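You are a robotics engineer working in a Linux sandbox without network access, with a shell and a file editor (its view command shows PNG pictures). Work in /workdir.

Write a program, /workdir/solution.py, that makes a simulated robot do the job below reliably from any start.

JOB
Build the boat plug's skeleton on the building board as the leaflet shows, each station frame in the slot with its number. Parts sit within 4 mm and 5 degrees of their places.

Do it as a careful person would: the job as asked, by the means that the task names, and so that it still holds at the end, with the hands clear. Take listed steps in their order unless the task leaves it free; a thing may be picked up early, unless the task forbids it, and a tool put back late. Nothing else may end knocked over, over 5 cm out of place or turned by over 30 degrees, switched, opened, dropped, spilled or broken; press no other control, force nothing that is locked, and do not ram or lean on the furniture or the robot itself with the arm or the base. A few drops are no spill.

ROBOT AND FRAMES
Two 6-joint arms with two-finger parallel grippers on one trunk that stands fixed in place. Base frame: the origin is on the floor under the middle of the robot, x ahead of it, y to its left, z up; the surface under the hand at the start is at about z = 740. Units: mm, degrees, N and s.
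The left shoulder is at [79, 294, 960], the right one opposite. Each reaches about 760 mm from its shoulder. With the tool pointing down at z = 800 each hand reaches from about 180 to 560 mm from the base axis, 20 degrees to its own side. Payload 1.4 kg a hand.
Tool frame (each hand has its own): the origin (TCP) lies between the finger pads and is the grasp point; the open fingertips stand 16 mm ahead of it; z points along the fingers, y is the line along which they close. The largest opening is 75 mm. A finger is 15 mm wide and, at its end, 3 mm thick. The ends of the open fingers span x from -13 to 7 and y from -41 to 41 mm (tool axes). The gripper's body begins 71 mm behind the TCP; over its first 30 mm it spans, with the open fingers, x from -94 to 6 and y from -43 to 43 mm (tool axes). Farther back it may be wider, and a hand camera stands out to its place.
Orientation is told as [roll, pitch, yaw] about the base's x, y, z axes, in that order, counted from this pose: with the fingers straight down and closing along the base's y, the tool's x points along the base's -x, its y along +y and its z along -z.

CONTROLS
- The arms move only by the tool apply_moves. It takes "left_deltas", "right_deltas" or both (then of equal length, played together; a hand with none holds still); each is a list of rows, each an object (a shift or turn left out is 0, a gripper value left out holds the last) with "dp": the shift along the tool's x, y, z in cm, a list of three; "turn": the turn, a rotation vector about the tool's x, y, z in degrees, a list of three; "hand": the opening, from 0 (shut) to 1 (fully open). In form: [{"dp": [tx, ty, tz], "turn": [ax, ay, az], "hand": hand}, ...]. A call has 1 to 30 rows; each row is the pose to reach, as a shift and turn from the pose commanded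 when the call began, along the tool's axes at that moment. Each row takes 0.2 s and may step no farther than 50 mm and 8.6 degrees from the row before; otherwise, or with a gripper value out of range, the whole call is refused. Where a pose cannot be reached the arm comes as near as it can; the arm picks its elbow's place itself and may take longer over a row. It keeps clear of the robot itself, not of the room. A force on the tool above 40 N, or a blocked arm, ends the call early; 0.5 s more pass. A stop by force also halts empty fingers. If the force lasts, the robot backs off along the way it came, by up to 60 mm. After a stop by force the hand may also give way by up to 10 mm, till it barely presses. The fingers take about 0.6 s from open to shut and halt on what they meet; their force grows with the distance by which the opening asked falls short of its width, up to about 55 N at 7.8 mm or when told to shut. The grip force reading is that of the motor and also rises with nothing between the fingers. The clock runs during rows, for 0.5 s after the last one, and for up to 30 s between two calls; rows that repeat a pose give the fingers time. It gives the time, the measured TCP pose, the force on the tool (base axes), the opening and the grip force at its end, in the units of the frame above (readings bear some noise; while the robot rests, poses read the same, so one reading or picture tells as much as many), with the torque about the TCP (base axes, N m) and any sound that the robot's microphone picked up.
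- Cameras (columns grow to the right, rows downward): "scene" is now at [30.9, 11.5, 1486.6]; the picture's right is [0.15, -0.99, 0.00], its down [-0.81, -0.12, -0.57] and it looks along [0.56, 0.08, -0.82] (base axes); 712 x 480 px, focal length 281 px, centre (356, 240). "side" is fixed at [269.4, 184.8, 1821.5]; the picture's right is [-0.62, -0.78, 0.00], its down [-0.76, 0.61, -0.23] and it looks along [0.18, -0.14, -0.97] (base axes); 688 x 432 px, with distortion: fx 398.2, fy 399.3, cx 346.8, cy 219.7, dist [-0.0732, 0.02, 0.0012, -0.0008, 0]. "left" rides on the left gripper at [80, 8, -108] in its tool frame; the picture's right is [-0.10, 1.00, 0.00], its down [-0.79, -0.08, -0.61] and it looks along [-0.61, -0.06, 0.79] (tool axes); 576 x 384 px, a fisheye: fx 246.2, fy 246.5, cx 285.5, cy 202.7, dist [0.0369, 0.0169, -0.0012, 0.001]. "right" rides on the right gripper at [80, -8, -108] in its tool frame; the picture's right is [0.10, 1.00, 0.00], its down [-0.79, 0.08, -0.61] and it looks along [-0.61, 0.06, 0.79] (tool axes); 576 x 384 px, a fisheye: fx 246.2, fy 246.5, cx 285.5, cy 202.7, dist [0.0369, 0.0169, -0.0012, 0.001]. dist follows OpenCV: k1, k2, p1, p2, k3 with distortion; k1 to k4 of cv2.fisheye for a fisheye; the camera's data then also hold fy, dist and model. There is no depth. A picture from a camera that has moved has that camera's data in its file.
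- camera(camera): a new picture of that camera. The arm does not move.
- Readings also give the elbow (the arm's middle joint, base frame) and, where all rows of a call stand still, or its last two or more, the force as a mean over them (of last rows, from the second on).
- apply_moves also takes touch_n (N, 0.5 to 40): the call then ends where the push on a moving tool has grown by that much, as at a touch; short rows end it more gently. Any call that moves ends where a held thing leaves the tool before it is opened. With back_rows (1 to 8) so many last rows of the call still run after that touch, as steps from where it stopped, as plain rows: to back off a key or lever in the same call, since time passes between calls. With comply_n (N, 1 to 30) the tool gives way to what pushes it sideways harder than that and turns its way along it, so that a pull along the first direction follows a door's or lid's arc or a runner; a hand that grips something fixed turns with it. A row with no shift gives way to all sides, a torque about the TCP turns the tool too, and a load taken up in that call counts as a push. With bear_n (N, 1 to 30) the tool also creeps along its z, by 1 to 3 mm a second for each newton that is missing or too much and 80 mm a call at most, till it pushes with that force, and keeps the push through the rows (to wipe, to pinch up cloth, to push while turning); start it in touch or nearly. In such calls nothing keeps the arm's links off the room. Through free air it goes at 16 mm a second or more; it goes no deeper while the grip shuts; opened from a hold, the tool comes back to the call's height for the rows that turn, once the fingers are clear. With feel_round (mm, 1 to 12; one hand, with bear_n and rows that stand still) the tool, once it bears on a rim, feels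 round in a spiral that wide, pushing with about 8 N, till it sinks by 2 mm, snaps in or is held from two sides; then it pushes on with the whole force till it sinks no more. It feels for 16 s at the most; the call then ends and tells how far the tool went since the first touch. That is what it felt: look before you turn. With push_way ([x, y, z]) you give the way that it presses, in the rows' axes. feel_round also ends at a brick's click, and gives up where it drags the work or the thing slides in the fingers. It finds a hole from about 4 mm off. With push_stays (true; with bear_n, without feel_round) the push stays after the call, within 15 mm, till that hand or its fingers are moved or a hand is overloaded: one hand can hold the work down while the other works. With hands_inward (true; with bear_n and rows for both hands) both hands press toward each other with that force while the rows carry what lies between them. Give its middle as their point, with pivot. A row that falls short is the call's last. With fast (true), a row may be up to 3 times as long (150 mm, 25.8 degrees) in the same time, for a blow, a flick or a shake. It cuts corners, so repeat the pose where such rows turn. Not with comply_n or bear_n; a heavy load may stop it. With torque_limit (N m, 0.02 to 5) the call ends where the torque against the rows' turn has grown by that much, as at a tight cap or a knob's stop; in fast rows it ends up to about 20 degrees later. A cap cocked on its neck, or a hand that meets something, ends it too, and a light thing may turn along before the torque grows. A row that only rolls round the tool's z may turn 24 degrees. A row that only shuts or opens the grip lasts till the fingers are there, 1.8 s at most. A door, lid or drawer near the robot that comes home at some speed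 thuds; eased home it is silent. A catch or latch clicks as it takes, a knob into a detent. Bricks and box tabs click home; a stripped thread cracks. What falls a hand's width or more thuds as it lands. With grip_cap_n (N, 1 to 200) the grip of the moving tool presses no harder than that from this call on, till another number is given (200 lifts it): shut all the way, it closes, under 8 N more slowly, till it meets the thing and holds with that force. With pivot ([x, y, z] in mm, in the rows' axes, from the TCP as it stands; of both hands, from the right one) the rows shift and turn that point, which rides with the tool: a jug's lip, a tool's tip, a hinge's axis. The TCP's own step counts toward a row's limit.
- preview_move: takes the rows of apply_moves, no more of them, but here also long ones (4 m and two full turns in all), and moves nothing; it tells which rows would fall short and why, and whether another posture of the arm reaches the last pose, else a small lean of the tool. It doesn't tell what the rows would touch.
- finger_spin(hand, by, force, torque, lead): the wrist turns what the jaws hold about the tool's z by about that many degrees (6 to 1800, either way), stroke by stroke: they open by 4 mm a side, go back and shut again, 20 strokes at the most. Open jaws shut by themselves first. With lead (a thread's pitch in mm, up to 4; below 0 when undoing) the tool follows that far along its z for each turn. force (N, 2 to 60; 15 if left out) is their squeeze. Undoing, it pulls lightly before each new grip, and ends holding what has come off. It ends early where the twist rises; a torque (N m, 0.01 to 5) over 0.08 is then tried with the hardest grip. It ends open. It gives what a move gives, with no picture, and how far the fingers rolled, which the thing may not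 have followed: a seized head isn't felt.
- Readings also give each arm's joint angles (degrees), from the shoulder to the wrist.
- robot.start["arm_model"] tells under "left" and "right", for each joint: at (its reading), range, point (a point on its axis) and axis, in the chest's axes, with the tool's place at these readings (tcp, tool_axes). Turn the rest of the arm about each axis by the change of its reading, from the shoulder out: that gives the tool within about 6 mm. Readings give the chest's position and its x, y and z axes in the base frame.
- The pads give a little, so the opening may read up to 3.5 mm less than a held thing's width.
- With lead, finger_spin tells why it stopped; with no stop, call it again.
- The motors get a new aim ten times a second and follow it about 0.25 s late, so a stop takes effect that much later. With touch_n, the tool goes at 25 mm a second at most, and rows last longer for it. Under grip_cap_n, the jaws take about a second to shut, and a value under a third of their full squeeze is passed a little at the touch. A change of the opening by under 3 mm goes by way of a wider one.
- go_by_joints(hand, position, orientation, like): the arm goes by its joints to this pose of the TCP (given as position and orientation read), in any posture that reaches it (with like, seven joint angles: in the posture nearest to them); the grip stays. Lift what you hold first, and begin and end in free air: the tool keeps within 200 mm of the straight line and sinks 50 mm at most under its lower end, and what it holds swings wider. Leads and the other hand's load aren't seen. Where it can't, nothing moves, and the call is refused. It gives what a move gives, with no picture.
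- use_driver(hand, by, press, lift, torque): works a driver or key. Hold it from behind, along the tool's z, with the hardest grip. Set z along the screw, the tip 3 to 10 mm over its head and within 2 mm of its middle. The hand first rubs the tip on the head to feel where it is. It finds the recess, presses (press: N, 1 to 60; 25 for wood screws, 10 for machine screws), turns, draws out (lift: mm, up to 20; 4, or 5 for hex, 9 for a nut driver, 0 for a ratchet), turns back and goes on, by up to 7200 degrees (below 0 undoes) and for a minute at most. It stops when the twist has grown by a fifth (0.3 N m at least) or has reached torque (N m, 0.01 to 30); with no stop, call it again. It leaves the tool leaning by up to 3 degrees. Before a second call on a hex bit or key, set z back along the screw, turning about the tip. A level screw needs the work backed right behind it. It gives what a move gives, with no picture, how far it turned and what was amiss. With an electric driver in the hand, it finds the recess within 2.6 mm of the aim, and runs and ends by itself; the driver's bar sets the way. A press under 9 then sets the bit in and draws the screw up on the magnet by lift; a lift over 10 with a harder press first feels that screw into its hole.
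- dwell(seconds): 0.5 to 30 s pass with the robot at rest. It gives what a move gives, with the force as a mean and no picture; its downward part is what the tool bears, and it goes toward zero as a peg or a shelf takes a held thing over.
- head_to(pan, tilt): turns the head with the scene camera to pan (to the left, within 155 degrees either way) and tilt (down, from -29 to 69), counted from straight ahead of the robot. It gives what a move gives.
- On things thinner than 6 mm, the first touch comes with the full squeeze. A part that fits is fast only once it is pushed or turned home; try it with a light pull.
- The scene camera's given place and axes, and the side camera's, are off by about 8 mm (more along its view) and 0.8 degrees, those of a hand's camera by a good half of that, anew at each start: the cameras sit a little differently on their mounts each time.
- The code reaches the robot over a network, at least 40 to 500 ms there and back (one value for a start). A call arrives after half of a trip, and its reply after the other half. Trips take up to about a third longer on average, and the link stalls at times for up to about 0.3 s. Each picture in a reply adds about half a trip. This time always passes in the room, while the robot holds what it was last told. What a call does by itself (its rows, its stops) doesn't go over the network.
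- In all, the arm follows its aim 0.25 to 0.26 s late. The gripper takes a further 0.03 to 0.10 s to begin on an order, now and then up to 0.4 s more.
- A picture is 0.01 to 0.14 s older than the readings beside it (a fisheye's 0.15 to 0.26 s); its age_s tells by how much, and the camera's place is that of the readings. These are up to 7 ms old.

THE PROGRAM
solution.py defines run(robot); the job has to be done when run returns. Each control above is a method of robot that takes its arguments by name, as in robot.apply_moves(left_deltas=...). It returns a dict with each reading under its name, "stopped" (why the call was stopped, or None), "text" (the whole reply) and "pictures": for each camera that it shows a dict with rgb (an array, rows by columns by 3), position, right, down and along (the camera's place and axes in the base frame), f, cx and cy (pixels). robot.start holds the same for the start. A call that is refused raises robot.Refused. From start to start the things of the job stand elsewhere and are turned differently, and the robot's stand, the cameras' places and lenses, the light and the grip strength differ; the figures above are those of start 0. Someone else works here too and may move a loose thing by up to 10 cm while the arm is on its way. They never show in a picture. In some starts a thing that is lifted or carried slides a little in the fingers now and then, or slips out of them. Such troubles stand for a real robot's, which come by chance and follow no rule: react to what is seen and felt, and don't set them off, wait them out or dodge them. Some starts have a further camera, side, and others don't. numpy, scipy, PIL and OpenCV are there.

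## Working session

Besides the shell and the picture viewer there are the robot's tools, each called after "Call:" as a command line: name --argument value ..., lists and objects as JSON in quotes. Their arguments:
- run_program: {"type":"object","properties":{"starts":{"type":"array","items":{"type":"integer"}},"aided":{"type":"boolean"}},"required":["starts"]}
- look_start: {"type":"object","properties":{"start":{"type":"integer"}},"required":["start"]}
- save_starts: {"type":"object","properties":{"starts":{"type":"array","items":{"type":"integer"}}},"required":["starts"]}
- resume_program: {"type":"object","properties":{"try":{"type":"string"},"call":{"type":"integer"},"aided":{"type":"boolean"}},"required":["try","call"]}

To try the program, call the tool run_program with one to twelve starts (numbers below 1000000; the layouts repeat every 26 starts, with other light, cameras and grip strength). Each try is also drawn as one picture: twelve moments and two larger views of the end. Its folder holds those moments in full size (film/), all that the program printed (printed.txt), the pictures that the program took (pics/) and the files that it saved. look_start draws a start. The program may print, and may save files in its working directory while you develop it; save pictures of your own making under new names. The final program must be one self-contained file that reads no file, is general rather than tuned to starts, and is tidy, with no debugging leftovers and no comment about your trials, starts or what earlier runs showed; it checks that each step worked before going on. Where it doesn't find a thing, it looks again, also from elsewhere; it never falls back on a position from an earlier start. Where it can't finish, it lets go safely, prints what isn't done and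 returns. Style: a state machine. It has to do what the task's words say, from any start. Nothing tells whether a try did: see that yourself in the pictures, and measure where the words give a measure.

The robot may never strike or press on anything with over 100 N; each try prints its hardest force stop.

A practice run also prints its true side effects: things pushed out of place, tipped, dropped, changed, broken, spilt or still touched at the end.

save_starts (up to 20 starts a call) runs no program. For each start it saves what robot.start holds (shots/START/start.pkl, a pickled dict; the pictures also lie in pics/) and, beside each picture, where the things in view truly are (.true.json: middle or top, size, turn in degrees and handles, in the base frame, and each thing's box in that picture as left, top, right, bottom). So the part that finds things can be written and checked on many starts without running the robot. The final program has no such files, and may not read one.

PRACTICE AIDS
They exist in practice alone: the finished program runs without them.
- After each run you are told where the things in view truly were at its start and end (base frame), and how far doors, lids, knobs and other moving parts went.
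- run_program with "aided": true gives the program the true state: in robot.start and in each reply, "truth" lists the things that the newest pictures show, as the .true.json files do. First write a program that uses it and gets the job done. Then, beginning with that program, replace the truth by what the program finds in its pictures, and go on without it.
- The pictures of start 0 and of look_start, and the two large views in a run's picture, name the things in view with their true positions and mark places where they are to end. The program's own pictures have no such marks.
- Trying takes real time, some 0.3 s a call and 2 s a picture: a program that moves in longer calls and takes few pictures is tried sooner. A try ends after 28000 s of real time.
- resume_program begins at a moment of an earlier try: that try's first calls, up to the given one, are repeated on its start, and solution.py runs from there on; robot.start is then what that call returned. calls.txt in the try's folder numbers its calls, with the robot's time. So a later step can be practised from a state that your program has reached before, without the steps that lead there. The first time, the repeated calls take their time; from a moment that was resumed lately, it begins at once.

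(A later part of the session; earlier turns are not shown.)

Call:
run_program --starts '[58,59,60,61,62,63,64,65,66,67,68,69]'

```text
start 58: the program ran to its end; ended at 925 s after 468 calls; force stops 0; side effects: none; picture: runs/038_start58/film.png
truly, at the start (base frame, mm): first station frame middle [490.0, -295.0, 782.0], turned -90.0 degrees; second station frame middle [490.0, 345.0, 786.0], turned -90.0 degrees; third station frame middle [490.0, -345.0, 789.0], turned -90.0 degrees; fourth station frame middle [490.0, 445.0, 789.0], turned -90.0 degrees; fifth station frame middle [490.0, -245.0, 788.0], turned -90.0 degrees; sixth station frame middle [490.0, 395.0, 784.0], turned -90.0 degrees; stern block middle [325.0, 504.0, 773.0], turned 150.0 degrees; bow block middle [313.0, -174.0, 773.0], turned -85.0 degrees; curved stringer middle [319.0, 50.0, 747.0], turned -90.0 degrees; curved stringer middle [256.0, 98.0, 747.0], turned -90.0 degrees; keel fin middle [342.0, -305.0, 767.0], turned -66.0 degrees; rudder middle [263.0, 368.0, 761.0], turned -8.0 degrees; keel batten middle [371.0, 98.0, 760.0], turned 95.0 degrees
truly, at the end (base frame, mm): first station frame middle [490.0, 185.0, 791.0], turned -90.0 degrees; second station frame middle [490.0, 131.0, 795.0], turned -90.0 degrees; third station frame middle [490.0, 77.0, 798.0], turned -90.0 degrees; fourth station frame middle [490.0, 23.0, 798.0], turned -90.0 degrees; fifth station frame middle [490.0, -31.0, 797.0], turned -90.0 degrees; sixth station frame middle [490.0, -85.0, 793.0], turned -90.0 degrees; stern block middle [490.0, 233.0, 791.0], turned -90.0 degrees; bow block middle [490.0, -143.0, 791.0], turned -90.0 degrees; curved stringer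 middle [447.0, 49.0, 806.0], turned 93.0 degrees; curved stringer middle [533.0, 49.0, 806.0], turned -93.0 degrees; keel fin middle [489.0, 46.0, 866.0], turned -90.0 degrees; rudder middle [490.0, 193.0, 846.0], turned -90.0 degrees; keel batten middle [490.0, 51.0, 831.0], turned -90.0 degrees
Setback: the stringer is not where it was.
The skeleton is built.

start 59: the program ran to its end; ended at 832 s after 435 calls; force stops 0; side effects: none; picture: runs/038_start59/film.png
truly, at the start (base frame, mm): first station frame middle [490.0, -345.0, 782.0], turned -90.0 degrees; second station frame middle [490.0, 295.0, 786.0], turned -90.0 degrees; third station frame middle [490.0, -395.0, 789.0], turned -90.0 degrees; fourth station frame middle [490.0, 395.0, 789.0], turned -90.0 degrees; fifth station frame middle [490.0, -295.0, 788.0], turned -90.0 degrees; sixth station frame middle [490.0, 345.0, 784.0], turned -90.0 degrees; stern block middle [584.0, 213.0, 773.0], turned -7.0 degrees; bow block middle [359.0, -248.0, 773.0], turned -36.0 degrees; curved stringer middle [321.0, 2.0, 747.0], turned -90.0 degrees; curved stringer middle [267.0, -83.0, 747.0], turned -89.0 degrees; keel fin middle [342.0, -348.0, 767.0], turned -84.0 degrees; rudder middle [348.0, 316.0, 761.0], turned -160.0 degrees; keel batten middle [380.0, 17.0, 760.0], turned 93.0 degrees
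truly, at the end (base frame, mm): first station frame middle [490.0, 135.0, 791.0], turned -90.0 degrees; second station frame middle [490.0, 81.0, 795.0], turned -90.0 degrees; third station frame middle [490.0, 27.0, 798.0], turned -90.0 degrees; fourth station frame middle [490.0, -27.0, 798.0], turned -90.0 degrees; fifth station frame middle [490.0, -81.0, 797.0], turned -90.0 degrees; sixth station frame middle [490.0, -135.0, 793.0], turned -90.0 degrees; stern block middle [490.0, 183.0, 791.0], turned -90.0 degrees; bow block middle [490.0, -193.0, 791.0], turned -90.0 degrees; curved stringer middle [448.0, -2.0, 806.0], turned 93.0 degrees; curved stringer middle [533.0, -1.0, 806.0], turned -93.0 degrees; keel fin middle [490.0, -6.0, 866.0], turned -91.0 degrees; rudder middle [491.0, 142.0, 846.0], turned -90.0 degrees; keel batten middle [490.0, -1.0, 831.0], turned -90.0 degrees
The skeleton is built.

start 60: the program ran to its end; ended at 1013 s after 462 calls; force stops 0; side effects: none; picture: runs/038_start60/film.png
truly, at the start (base frame, mm): first station frame middle [490.0, -345.0, 782.0], turned -90.0 degrees; second station frame middle [490.0, 295.0, 786.0], turned -90.0 degrees; third station frame middle [490.0, -395.0, 789.0], turned -90.0 degrees; fourth station frame middle [490.0, 395.0, 789.0], turned -90.0 degrees; fifth station frame middle [490.0, -295.0, 788.0], turned -90.0 degrees; sixth station frame middle [490.0, 345.0, 784.0], turned -90.0 degrees; stern block middle [337.0, 224.0, 773.0], turned -77.0 degrees; bow block middle [321.0, -242.0, 773.0], turned -108.0 degrees; curved stringer middle [319.0, 0.0, 747.0], turned -90.0 degrees; curved stringer middle [259.0, -16.0, 747.0], turned -90.0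 degrees; keel fin middle [340.0, -360.0, 767.0], turned -86.0 degrees; rudder middle [294.0, 388.0, 761.0], turned 39.0 degrees; keel batten middle [368.0, 5.0, 760.0], turned -87.0 degrees
truly, at the end (base frame, mm): first station frame middle [490.0, 136.0, 791.0], turned -90.0 degrees; second station frame middle [490.0, 81.0, 795.0], turned -90.0 degrees; third station frame middle [490.0, 27.0, 798.0], turned -90.0 degrees; fourth station frame middle [490.0, -27.0, 798.0], turned -90.0 degrees; fifth station frame middle [490.0, -81.0, 797.0], turned -90.0 degrees; sixth station frame middle [490.0, -135.0, 793.0], turned -90.0 degrees; stern block middle [490.0, 184.0, 791.0], turned -90.0 degrees; bow block middle [490.0, -193.0, 791.0], turned -90.0 degrees; curved stringer middle [448.0, -1.0, 806.0], turned 93.0 degrees; curved stringer middle [533.0, -1.0, 806.0], turned -93.0 degrees; keel fin middle [491.0, -5.0, 866.0], turned -90.0 degrees; rudder middle [491.0, 143.0, 846.0], turned -90.0 degrees; keel batten middle [491.0, 0.0, 831.0], turned -90.0 degrees
Setback: the keel batten has slipped out of the fingers.
The skeleton is built.

start 61: the program ran to its end; ended at 935 s after 460 calls; force stops 0; side effects: none; picture: runs/038_start61/film.png
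truly, at the start (base frame, mm): first station frame middle [540.0, -345.0, 782.0], turned -90.0 degrees; second station frame middle [540.0, 295.0, 786.0], turned -90.0 degrees; third station frame middle [540.0, -395.0, 789.0], turned -90.0 degrees; fourth station frame middle [540.0, 395.0, 789.0], turned -90.0 degrees; fifth station frame middle [540.0, -295.0, 788.0], turned -90.0 degrees; sixth station frame middle [540.0, 345.0, 784.0], turned -90.0 degrees; stern block middle [364.0, 447.0, 773.0], turned -117.0 degrees; bow block middle [295.0, -337.0, 773.0], turned -157.0 degrees; curved stringer middle [369.0, 0.0, 747.0], turned -90.0 degrees; curved stringer middle [322.0, 0.0, 747.0], turned -90.0 degrees; keel fin middle [424.0, -306.0, 767.0], turned -70.0 degrees; rudder middle [442.0, 352.0, 761.0], turned -163.0 degrees; keel batten middle [429.0, -62.0, 760.0], turned -94.0 degrees
truly, at the end (base frame, mm): first station frame middle [540.0, 135.0, 791.0], turned -90.0 degrees; second station frame middle [540.0, 81.0, 795.0], turned -90.0 degrees; third station frame middle [540.0, 27.0, 798.0], turned -90.0 degrees; fourth station frame middle [540.0, -27.0, 798.0], turned -90.0 degrees; fifth station frame middle [540.0, -81.0, 797.0], turned -90.0 degrees; sixth station frame middle [540.0, -135.0, 793.0], turned -90.0 degrees; stern block middle [540.0, 183.0, 791.0], turned -90.0 degrees; bow block middle [540.0, -193.0, 791.0], turned -90.0 degrees; curved stringer middle [582.0, 0.0, 806.0], turned -93.0 degrees; curved stringer middle [497.0, -1.0, 806.0], turned 93.0 degrees; keel fin middle [540.0, -6.0, 866.0], turned -90.0 degrees; rudder middle [539.0, 142.0, 846.0], turned -90.0 degrees; keel batten middle [540.0, -1.0,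 831.0], turned -90.0 degrees
The skeleton is built.

start 62: the program ran to its end; ended at 962 s after 448 calls; force stops 0; side effects: none; picture: runs/038_start62/film.png
truly, at the start (base frame, mm): first station frame middle [540.0, -395.0, 782.0], turned -90.0 degrees; second station frame middle [540.0, 245.0, 786.0], turned -90.0 degrees; third station frame middle [540.0, -445.0, 789.0], turned -90.0 degrees; fourth station frame middle [540.0, 345.0, 789.0], turned -90.0 degrees; fifth station frame middle [540.0, -345.0, 788.0], turned -90.0 degrees; sixth station frame middle [540.0, 295.0, 784.0], turned -90.0 degrees; stern block middle [435.0, 436.0, 773.0], turned 102.0 degrees; bow block middle [382.0, -298.0, 773.0], turned -104.0 degrees; curved stringer middle [357.0, -46.0, 747.0], turned -91.0 degrees; curved stringer middle [286.0, -223.0, 747.0], turned 91.0 degrees; keel fin middle [351.0, -414.0, 767.0], turned -75.0 degrees; rudder middle [284.0, 285.0, 761.0], turned -95.0 degrees; keel batten middle [423.0, -26.0, 760.0], turned -94.0 degrees
truly, at the end (base frame, mm): first station frame middle [540.0, 85.0, 791.0], turned -90.0 degrees; second station frame middle [540.0, 31.0, 795.0], turned -90.0 degrees; third station frame middle [540.0, -22.0, 798.0], turned -90.0 degrees; fourth station frame middle [540.0, -77.0, 798.0], turned -90.0 degrees; fifth station frame middle [540.0, -131.0, 797.0], turned -90.0 degrees; sixth station frame middle [540.0, -185.0, 793.0], turned -90.0 degrees; stern block middle [540.0, 133.0, 791.0], turned -90.0 degrees; bow block middle [540.0, -243.0, 791.0], turned -90.0 degrees; curved stringer middle [582.0, -52.0, 806.0], turned -93.0 degrees; curved stringer middle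 [498.0, -52.0, 806.0], turned 93.0 degrees; keel fin middle [540.0, -56.0, 866.0], turned -91.0 degrees; rudder middle [540.0, 92.0, 846.0], turned -89.0 degrees; keel batten middle [540.0, -50.0, 831.0], turned -90.0 degrees
The skeleton is built.

start 63: the program ran to its end; ended at 850 s after 435 calls; force stops 0; side effects: none; picture: runs/038_start63/film.png
truly, at the start (base frame, mm): first station frame middle [490.0, -395.0, 782.0], turned -90.0 degrees; second station frame middle [490.0, 245.0, 786.0], turned -90.0 degrees; third station frame middle [490.0, -445.0, 789.0], turned -90.0 degrees; fourth station frame middle [490.0, 345.0, 789.0], turned -90.0 degrees; fifth station frame middle [490.0, -345.0, 788.0], turned -90.0 degrees; sixth station frame middle [490.0, 295.0, 784.0], turned -90.0 degrees; stern block middle [303.0, 314.0, 773.0], turned 38.0 degrees; bow block middle [293.0, -326.0, 773.0], turned -98.0 degrees; curved stringer middle [319.0, -50.0, 747.0], turned -90.0 degrees; curved stringer middle [272.0, -36.0, 747.0], turned -90.0 degrees; keel fin middle [364.0, -331.0, 767.0], turned -82.0 degrees; rudder middle [368.0, 197.0, 761.0], turned 107.0 degrees; keel batten middle [378.0, -7.0, 760.0], turned 86.0 degrees
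truly, at the end (base frame, mm): first station frame middle [490.0, 85.0, 791.0], turned -90.0 degrees; second station frame middle [490.0, 31.0, 795.0], turned -89.0 degrees; third station frame middle [490.0, -23.0, 798.0], turned -89.0 degrees; fourth station frame middle [490.0, -77.0, 798.0], turned -90.0 degrees; fifth station frame middle [490.0, -131.0, 797.0], turned -90.0 degrees; sixth station frame middle [490.0, -185.0, 793.0], turned -90.0 degrees; stern block middle [490.0, 133.0, 791.0], turned -90.0 degrees; bow block middle [490.0, -243.0, 791.0], turned -90.0 degrees; curved stringer middle [448.0, -50.0, 806.0], turned 93.0 degrees; curved stringer middle [533.0, -50.0, 806.0], turned -93.0 degrees; keel fin middle [491.0, -54.0, 866.0], turned -90.0 degrees; rudder middle [490.0, 95.0, 846.0], turned -89.0 degrees; keel batten middle [490.0, -49.0, 831.0], turned -90.0 degrees
The skeleton is built.

start 64: the program ran to its end; ended at 971 s after 492 calls; force stops 0; side effects: none; picture: runs/038_start64/film.png
truly, at the start (base frame, mm): first station frame middle [540.0, -395.0, 782.0], turned -90.0 degrees; second station frame middle [540.0, 245.0, 786.0], turned -90.0 degrees; third station frame middle [540.0, -445.0, 789.0], turned -90.0 degrees; fourth station frame middle [540.0, 345.0, 789.0], turned -90.0 degrees; fifth station frame middle [540.0, -345.0, 788.0], turned -90.0 degrees; sixth station frame middle [540.0, 295.0, 784.0], turned -90.0 degrees; stern block middle [397.0, 316.0, 773.0], turned -19.0 degrees; bow block middle [390.0, -530.0, 773.0], turned -68.0 degrees; curved stringer middle [369.0, -50.0, 747.0], turned -90.0 degrees; curved stringer middle [307.0, -66.0, 747.0], turned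 -91.0 degrees; keel fin middle [346.0, -403.0, 767.0], turned -99.0 degrees; rudder middle [421.0, 188.0, 761.0], turned -6.0 degrees; keel batten middle [434.0, -32.0, 760.0], turned -93.0 degrees
truly, at the end (base frame, mm): first station frame middle [540.0, 85.0, 791.0], turned -90.0 degrees; second station frame middle [540.0, 31.0, 795.0], turned -90.0 degrees; third station frame middle [540.0, -23.0, 798.0], turned -90.0 degrees; fourth station frame middle [540.0, -77.0, 798.0], turned -90.0 degrees; fifth station frame middle [540.0, -131.0, 797.0], turned -90.0 degrees; sixth station frame middle [540.0, -185.0, 793.0], turned -90.0 degrees; stern block middle [540.0, 134.0, 792.0], turned -90.0 degrees; bow block middle [540.0, -243.0, 791.0], turned -90.0 degrees; curved stringer middle [498.0, -51.0, 806.0], turned 93.0 degrees; curved stringer middle [583.0, -51.0, 806.0], turned -93.0 degrees; keel fin middle [541.0, -54.0, 866.0], turned -91.0 degrees; rudder middle [541.0, 94.0, 846.0], turned -90.0 degrees; keel batten middle [541.0, -49.0, 831.0], turned -90.0 degrees
Setback: stopped in row 14 (right hand): the held thing left the tool.
The skeleton is built.

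start 65: the program ran to its end; ended at 1030 s after 437 calls; force stops 0; side effects: none; picture: runs/038_start65/film.png
truly, at the start (base frame, mm): first station frame middle [490.0, -345.0, 782.0], turned -90.0 degrees; second station frame middle [490.0, 295.0, 786.0], turned -90.0 degrees; third station frame middle [490.0, -395.0, 789.0], turned -90.0 degrees; fourth station frame middle [490.0, 395.0, 789.0], turned -90.0 degrees; fifth station frame middle [490.0, -295.0, 788.0], turned -90.0 degrees; sixth station frame middle [490.0, 345.0, 784.0], turned -90.0 degrees; stern block middle [364.0, 384.0, 773.0], turned 163.0 degrees; bow block middle [272.0, -311.0, 773.0], turned 59.0 degrees; curved stringer middle [319.0, 0.0, 747.0], turned -90.0 degrees; curved stringer middle [253.0, 33.0, 747.0], turned -92.0 degrees; keel fin middle [366.0, -370.0, 767.0], turned -87.0 degrees; rudder middle [269.0, 398.0, 761.0], turned 170.0 degrees; keel batten middle [371.0, -67.0, 760.0], turned -91.0 degrees
truly, at the end (base frame, mm): first station frame middle [490.0, 135.0, 791.0], turned -90.0 degrees; second station frame middle [490.0, 81.0, 795.0], turned -90.0 degrees; third station frame middle [490.0, 27.0, 798.0], turned -90.0 degrees; fourth station frame middle [490.0, -27.0, 798.0], turned -90.0 degrees; fifth station frame middle [490.0, -81.0, 797.0], turned -90.0 degrees; sixth station frame middle [490.0, -135.0, 793.0], turned -90.0 degrees; stern block middle [490.0, 183.0, 791.0], turned -90.0 degrees; bow block middle [490.0, -193.0, 791.0], turned -91.0 degrees; curved stringer middle [447.0, -2.0, 806.0], turned 93.0 degrees; curved stringer middle [533.0, 0.0, 806.0], turned -93.0 degrees; keel fin middle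 [490.0, -6.0, 866.0], turned -90.0 degrees; rudder middle [490.0, 142.0, 846.0], turned -90.0 degrees; keel batten middle [490.0, 0.0, 831.0], turned -90.0 degrees
The skeleton is built.

start 66: the program ran to its end; ended at 1176 s after 500 calls; force stops 0; side effects: none; picture: runs/038_start66/film.png
truly, at the start (base frame, mm): first station frame middle [540.0, -445.0, 782.0], turned -90.0 degrees; second station frame middle [540.0, 195.0, 786.0], turned -90.0 degrees; third station frame middle [540.0, -495.0, 789.0], turned -90.0 degrees; fourth station frame middle [540.0, 295.0, 789.0], turned -90.0 degrees; fifth station frame middle [540.0, -395.0, 788.0], turned -90.0 degrees; sixth station frame middle [540.0, 245.0, 784.0], turned -90.0 degrees; stern block middle [386.0, 300.0, 773.0], turned -76.0 degrees; bow block middle [323.0, -446.0, 773.0], turned -69.0 degrees; curved stringer middle [386.0, -89.0, 747.0], turned -88.0 degrees; curved stringer middle [305.0, -69.0, 747.0], turned -93.0 degrees; keel fin middle [356.0, -346.0, 767.0], turned -117.0 degrees; rudder middle [412.0, 230.0, 761.0], turned -122.0 degrees; keel batten middle [440.0, -74.0, 760.0], turned -91.0 degrees
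truly, at the end (base frame, mm): first station frame middle [540.0, 35.0, 791.0], turned -90.0 degrees; second station frame middle [540.0, -19.0, 795.0], turned -90.0 degrees; third station frame middle [540.0, -73.0, 798.0], turned -90.0 degrees; fourth station frame middle [540.0, -127.0, 798.0], turned -90.0 degrees; fifth station frame middle [540.0, -181.0, 797.0], turned -90.0 degrees; sixth station frame middle [540.0, -235.0, 793.0], turned -90.0 degrees; stern block middle [540.0, 83.0, 791.0], turned -90.0 degrees; bow block middle [540.0, -293.0, 791.0], turned -90.0 degrees; curved stringer middle [498.0, -102.0, 806.0], turned 93.0 degrees; curved stringer middle [583.0, -101.0, 806.0], turned -93.0 degrees; keel fin middle [540.0, -104.0, 866.0], turned -91.0 degrees; rudder middle [540.0, 44.0, 846.0], turned -90.0 degrees; keel batten middle [540.0, -99.0, 831.0], turned -90.0 degrees
Setback: stopped in row 13 (right hand): the held thing left the tool.
The skeleton is built.

start 67: the program ran to its end; ended at 886 s after 459 calls; force stops 0; side effects: none; picture: runs/038_start67/film.png
truly, at the start (base frame, mm): first station frame middle [540.0, -395.0, 782.0], turned -90.0 degrees; second station frame middle [540.0, 245.0, 786.0], turned -90.0 degrees; third station frame middle [540.0, -445.0, 789.0], turned -90.0 degrees; fourth station frame middle [540.0, 345.0, 789.0], turned -90.0 degrees; fifth station frame middle [540.0, -345.0, 788.0], turned -90.0 degrees; sixth station frame middle [540.0, 295.0, 784.0], turned -90.0 degrees; stern block middle [381.0, 211.0, 773.0], turned 74.0 degrees; bow block middle [347.0, -309.0, 773.0], turned 139.0 degrees; curved stringer middle [369.0, -50.0, 747.0], turned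 -90.0 degrees; curved stringer middle [313.0, -60.0, 747.0], turned -93.0 degrees; keel fin middle [371.0, -436.0, 767.0], turned -79.0 degrees; rudder middle [369.0, 366.0, 761.0], turned 145.0 degrees; keel batten middle [418.0, -64.0, 760.0], turned -88.0 degrees
truly, at the end (base frame, mm): first station frame middle [540.0, 85.0, 791.0], turned -90.0 degrees; second station frame middle [540.0, 31.0, 795.0], turned -90.0 degrees; third station frame middle [540.0, -23.0, 798.0], turned -90.0 degrees; fourth station frame middle [540.0, -77.0, 798.0], turned -90.0 degrees; fifth station frame middle [540.0, -131.0, 797.0], turned -90.0 degrees; sixth station frame middle [540.0, -185.0, 793.0], turned -90.0 degrees; stern block middle [540.0, 134.0, 792.0], turned -90.0 degrees; bow block middle [540.0, -243.0, 791.0], turned -90.0 degrees; curved stringer middle [498.0, -52.0, 806.0], turned 93.0 degrees; curved stringer middle [582.0, -50.0, 806.0], turned -93.0 degrees; keel fin middle [541.0, -55.0, 866.0], turned -90.0 degrees; rudder middle [541.0, 92.0, 846.0], turned -90.0 degrees; keel batten middle [540.0, -50.0, 831.0], turned -90.0 degrees
The skeleton is built.

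start 68: the program ran to its end; ended at 963 s after 464 calls; force stops 0; side effects: none; picture: runs/038_start68/film.png
truly, at the start (base frame, mm): first station frame middle [490.0, -345.0, 782.0], turned -90.0 degrees; second station frame middle [490.0, 295.0, 786.0], turned -90.0 degrees; third station frame middle [490.0, -395.0, 789.0], turned -90.0 degrees; fourth station frame middle [490.0, 395.0, 789.0], turned -90.0 degrees; fifth station frame middle [490.0, -295.0, 788.0], turned -90.0 degrees; sixth station frame middle [490.0, 345.0, 784.0], turned -90.0 degrees; stern block middle [452.0, 490.0, 773.0], turned 69.0 degrees; bow block middle [265.0, -214.0, 773.0], turned -177.0 degrees; curved stringer middle [332.0, -28.0, 747.0], turned -91.0 degrees; curved stringer middle [270.0, 51.0, 747.0], turned 91.0 degrees; keel fin middle [348.0, -387.0, 767.0], turned -121.0 degrees; rudder middle [547.0, 486.0, 761.0], turned -45.0 degrees; keel batten middle [376.0, 34.0, 760.0], turned -90.0 degrees; leaflet middle [719.0, 105.0, 873.0], turned -84.0 degrees
truly, at the end (base frame, mm): first station frame middle [490.0, 135.0, 791.0], turned -90.0 degrees; second station frame middle [490.0, 81.0, 795.0], turned -90.0 degrees; third station frame middle [490.0, 28.0, 798.0], turned -90.0 degrees; fourth station frame middle [490.0, -27.0, 798.0], turned -90.0 degrees; fifth station frame middle [490.0, -81.0, 797.0], turned -90.0 degrees; sixth station frame middle [490.0, -135.0, 793.0], turned -90.0 degrees; stern block middle [490.0, 183.0, 791.0], turned -90.0 degrees; bow block middle [490.0, -193.0, 791.0], turned -90.0 degrees; curved stringer middle [532.0, 0.0, 806.0], turned -93.0 degrees; curved stringer middle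 [447.0, -1.0, 806.0], turned 93.0 degrees; keel fin middle [490.0, -5.0, 866.0], turned -90.0 degrees; rudder middle [490.0, 142.0, 846.0], turned -90.0 degrees; keel batten middle [490.0, 0.0, 831.0], turned -90.0 degrees
The skeleton is built.

start 69: the program ran to its end; ended at 933 s after 414 calls; force stops 0; side effects: none; picture: runs/038_start69/film.png
truly, at the start (base frame, mm): first station frame middle [490.0, -345.0, 782.0], turned -90.0 degrees; second station frame middle [490.0, 295.0, 786.0], turned -90.0 degrees; third station frame middle [490.0, -395.0, 789.0], turned -90.0 degrees; fourth station frame middle [490.0, 395.0, 789.0], turned -90.0 degrees; fifth station frame middle [490.0, -295.0, 788.0], turned -90.0 degrees; sixth station frame middle [490.0, 345.0, 784.0], turned -90.0 degrees; stern block middle [298.0, 287.0, 773.0], turned 12.0 degrees; bow block middle [277.0, -407.0, 773.0], turned -166.0 degrees; curved stringer middle [319.0, 0.0, 747.0], turned -90.0 degrees; curved stringer middle [266.0, 6.0, 747.0], turned -92.0 degrees; keel fin middle [300.0, -311.0, 767.0], turned -100.0 degrees; rudder middle [430.0, 428.0, 761.0], turned 13.0 degrees; keel batten middle [376.0, 49.0, 760.0], turned -93.0 degrees
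truly, at the end (base frame, mm): first station frame middle [490.0, 136.0, 791.0], turned -90.0 degrees; second station frame middle [490.0, 81.0, 795.0], turned -90.0 degrees; third station frame middle [490.0, 27.0, 798.0], turned -90.0 degrees; fourth station frame middle [490.0, -27.0, 798.0], turned -90.0 degrees; fifth station frame middle [490.0, -81.0, 797.0], turned -90.0 degrees; sixth station frame middle [490.0, -135.0, 793.0], turned -90.0 degrees; stern block middle [490.0, 183.0, 791.0], turned -90.0 degrees; bow block middle [490.0, -194.0, 792.0], turned -90.0 degrees; curved stringer middle [533.0, -1.0, 806.0], turned -93.0 degrees; curved stringer middle [448.0, 0.0, 806.0], turned 93.0 degrees; keel fin middle [491.0, -4.0, 866.0], turned -90.0 degrees; rudder middle [491.0, 143.0, 846.0], turned -90.0 degrees; keel batten middle [490.0, 1.0, 831.0], turned -90.0 degrees
The skeleton is built.
```

View /workdir/runs/038_start60/film.png

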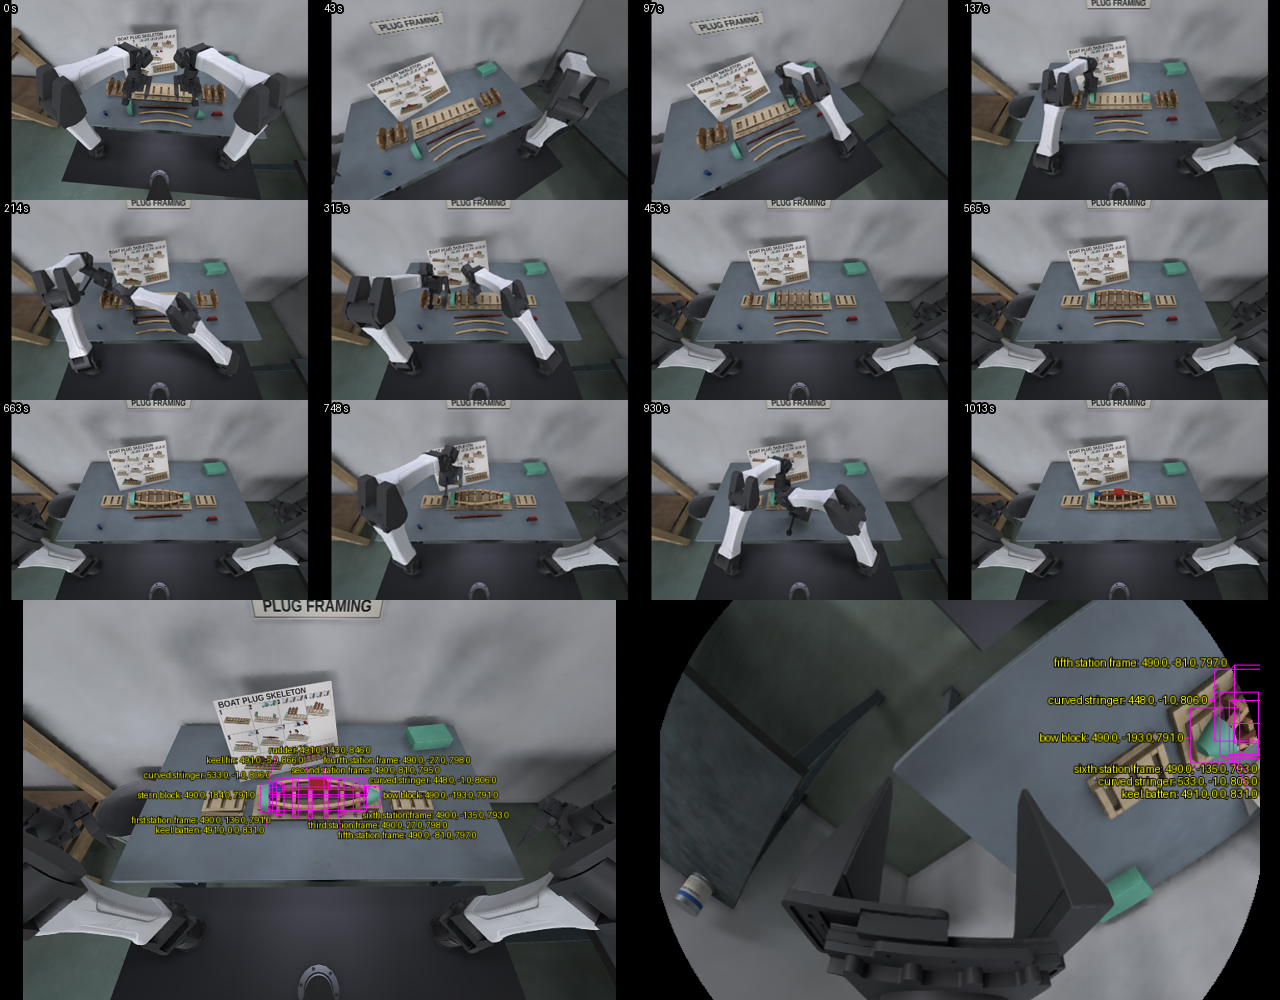

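```bash
cd /workdir; ls runs/038_start64 | head; for s in 64 66; do echo == $s; grep -n -i -B3 -A6 "left the tool" runs/038_start$s/calls.txt | cut -c1-220; done; head -c 600 runs/038_start60/calls.txt
```

```text
calls.txt
film
film.png
pics
printed.txt
solution.py
== 64
== 66
1 3.1 s apply_moves
2 4.0 s apply_moves
3 7.5 s apply_moves
4 8.4 s go_by_joints
5 11.7 s apply_moves
6 12.6 s go_by_joints
7 13.8 s head_to
8 13.9 s camera
9 18.0 s head_to
10 18.1 s camera
11 20.5 s head_to
12 20.6 s camera
13 25.3 s apply_moves
14 27.1 s apply_moves
15 27.3 s camera
16 31.3 s apply_moves
17 31.5 s camera
18 35.8 s apply_moves
19 36.0 s camera
20 39.5 s apply_moves
21 39.6 s camera
22 42.8 s apply_moves
23 44.3 s apply_moves
24 45.2 s go_by_joints
25 48.3 s apply_moves
26 50.4 s apply_moves
27 50.5 s camera
28 54.7 s apply_moves
29 54.8 s camera
30 59.1 s apply_moves
31 59.3
```

View /workdir/runs/038_start64/film.png

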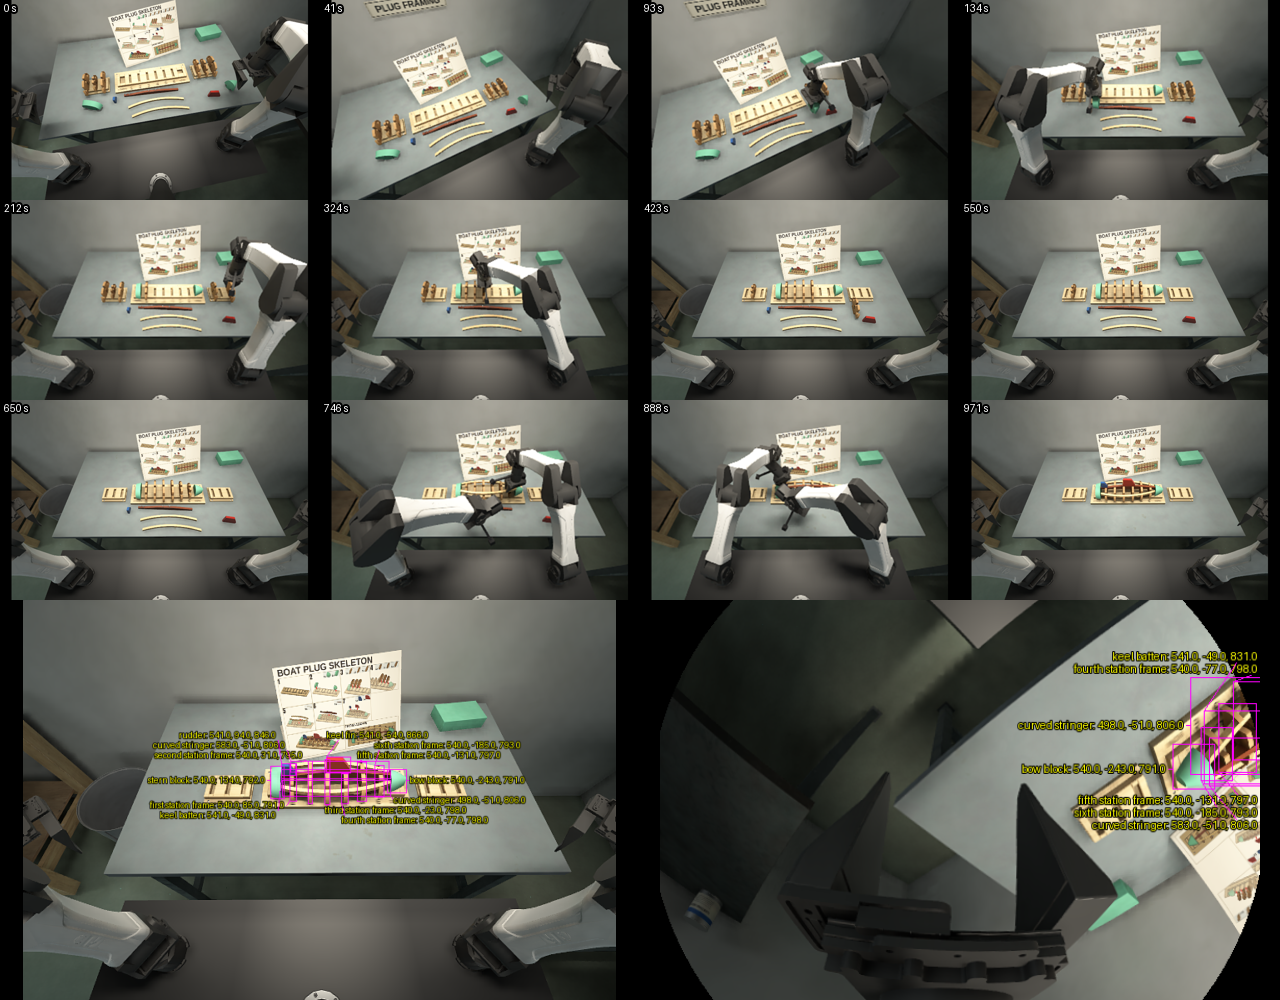

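View /workdir/runs/038_start66/film.png

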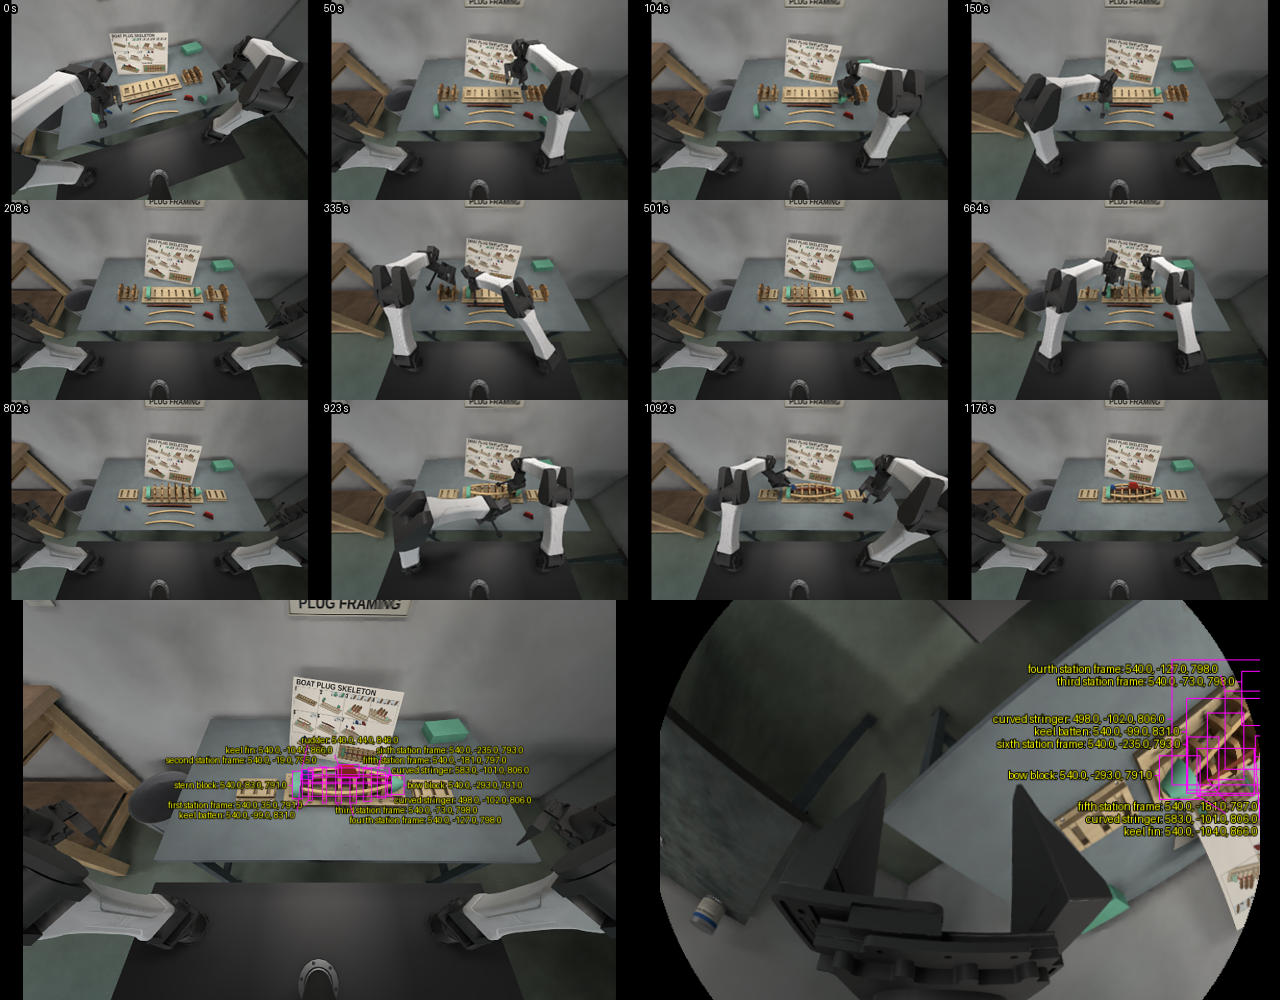

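```bash
cd /workdir; for s in 58 60 64 66; do echo == $s; cat runs/038_start$s/printed.txt; ls runs/038_start$s/pics | grep png | tr '\n' ' ' | sed 's/\.png//g; s/_scene/S/g; s/_left/L/g; s/_right/R/g'; echo; done
```

```text
== 58
Setback: the stringer is not where it was.
The skeleton is built.
000L 000R 000S 000_side 010S 012S 015L 017L 020L 022L 030R 033R 035R 038R 040R 045L 052R 058R 062R 066R 071R 077S 079L 085L 089L 098L 104L 108L 112L 116L 120S 122R 128R 131R 143L 148L 155L 156R 160L 161R 163L 164R 167R 175S 177L 182L 189L 190R 194L 195R 198R 206S 208R 213R 220R 221L 224R 225L 229L 235S 237L 242L 249L 250R 253L 254R 257R 264S 266R 271R 278R 279L 282R 283L 286L 294S 297L 302L 310L 311R 314L 315R 318R 326S 329L 335S 337L 339L 344R 350L 356L 361L 362R 365L 366R 370R 377S 380L 385L 392L 393R 396L 397R 399L 400R 403R 410S 413L 418L 425L 426R 430L 431R 433L 434R 436L 437R 439L 440R 443R 451S 453L 458L 463L 464R 467L 468R 470L 471R 475R 482S 485L 490L 496L 497R 500L 501R 504R 512S 514L 
== 60
Setback: the keel batten has slipped out of the fingers.
The skeleton is built.
000L 000R 000S 000_side 010S 012S 014S 018L 020L 023L 025L 033R 036R 038R 041R 043R 048L 053R 060R 064R 068R 073R 078S 080L 086L 089L 093L 097L 101S 104R 110R 119R 120L 125R 126L 130L 138S 140L 146L 153L 154R 157L 158R 162R 169S 171R 176R 184R 185L 189R 190L 193L 201S 203L 208L 215L 216R 219L 220R 224R 230S 232R 237R 244R 245L 249R 250L 253L 260S 263L 268L 275L 276R 279L 280R 283R 291S 294R 299R 305R 306L 309R 310L 313L 320S 323L 328L 335L 336R 340L 341R 343L 344R 347R 355S 358L 368S 369S 372L 374L 376L 378L 382R 384R 386R 389R 394L 396L 399L 401L 404L 406L 411L 416L 417R 421L 422R 424L 425R 427L 428R 431L 432R 435R 442S 444L 449L 454L 455R 458L 459R 461L 462R 465L 466R 469R 476S 478R 483R 489R 490L 493R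 494L 497L 505S 507R 
== 64
Setback: stopped in row 14 (right hand): the held thing left the tool.
The skeleton is built.
000L 000R 000S 000_side 010S 012S 014S 018L 020L 023L 025L 033R 036R 038R 041R 043R 048L 053R 060R 064R 068R 073R 078S 081L 087L 091L 095L 099L 104S 107R 113R 122R 123L 126R 127L 131L 139S 141L 147L 154L 155R 158L 159R 163R 170S 172R 177R 185R 186L 190R 191L 194L 202S 204L 209L 217L 218R 222L 223R 225L 226R 228L 229R 232R 240S 242R 247R 256S 257S 259R 261R 263R 265R 271L 273L 275L 277L 284R 286R 289R 292R 295R 297R 302R 307R 308L 312R 313L 316L 323S 325L 330L 333L 344R 349R 356R 357L 360R 361L 364L 372S 375R 380R 385R 386L 390R 391L 394L 401S 404R 409R 416R 417L 421R 422L 424R 425L 428L 435S 438R 443R 448R 449L 452R 453L 456R 457L 459R 460L 462R 463L 466L 473S 476L 481L 487L 488R 491L 492R 494L 495R 499R 506S 508R 513R 519R 520L 523R 524L 528L 535S 537R 
== 66
Setback: stopped in row 13 (right hand): the held thing left the tool.
The skeleton is built.
000L 000R 000S 000_side 010S 014L 017L 020L 022L 029R 031R 034R 037R 040R 045L 051R 057R 061R 065R 070R 074S 076L 082L 086L 090L 095L 100S 102R 108R 117S 118S 120R 122R 125R 127R 133L 135L 137L 140L 147R 149R 153R 156R 159R 162R 168R 175R 176L 179R 180L 183L 191S 194L 199L 206L 207R 211L 212R 215R 222S 224R 229R 237R 238L 242R 243L 246L 253S 255L 260L 265L 276R 281R 287R 288L 293R 294L 297L 304S 306R 311R 317R 318L 323R 324L 327L 334S 336L 341L 344L 355R 360R 366R 368L 371R 372L 375L 381S 384R 389R 394R 395L 399R 400L 402R 403L 406L 413S 416R 421R 428R 429L 433R 434L 436R 437L 440L 447S 450R 455R 460R 461L 464R 465L 468R 469L 471R 472L 475L 482S 485L 490L 496L 497R 500L 501R 503L 504R 507R 516S 519R 524R 529R 530L 533R 534L 537L 545S 547R 
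```

```bash
cd /workdir; python3 - <<'E'
import cv2,numpy as np
rows=[]
for s,names in ((64,['247_right','256_scene','286_right','292_right']),(66,['108_right','117_scene','149_right','156_right']),(60,['358_left','368_scene','396_left','401_left']),(58,['326_scene','329_left','335_scene','337_left'])):
    ims=[]
    for n in names:
        im=cv2.imread(f'runs/038_start{s}/pics/{n}.png')
        if 'scene' in n: im=im[130:360,180:560]
        else: im=im[::-1,::-1]
        im=cv2.resize(np.ascontiguousarray(im),(420,270),interpolation=cv2.INTER_AREA)
        cv2.putText(im,f'{s} {n}',(4,16),0,0.55,(0,255,255),2); ims.append(im)
    rows.append(np.hstack(ims))
cv2.imwrite('v/slips038.png',np.vstack(rows))
E
```

```text
(no output)
```

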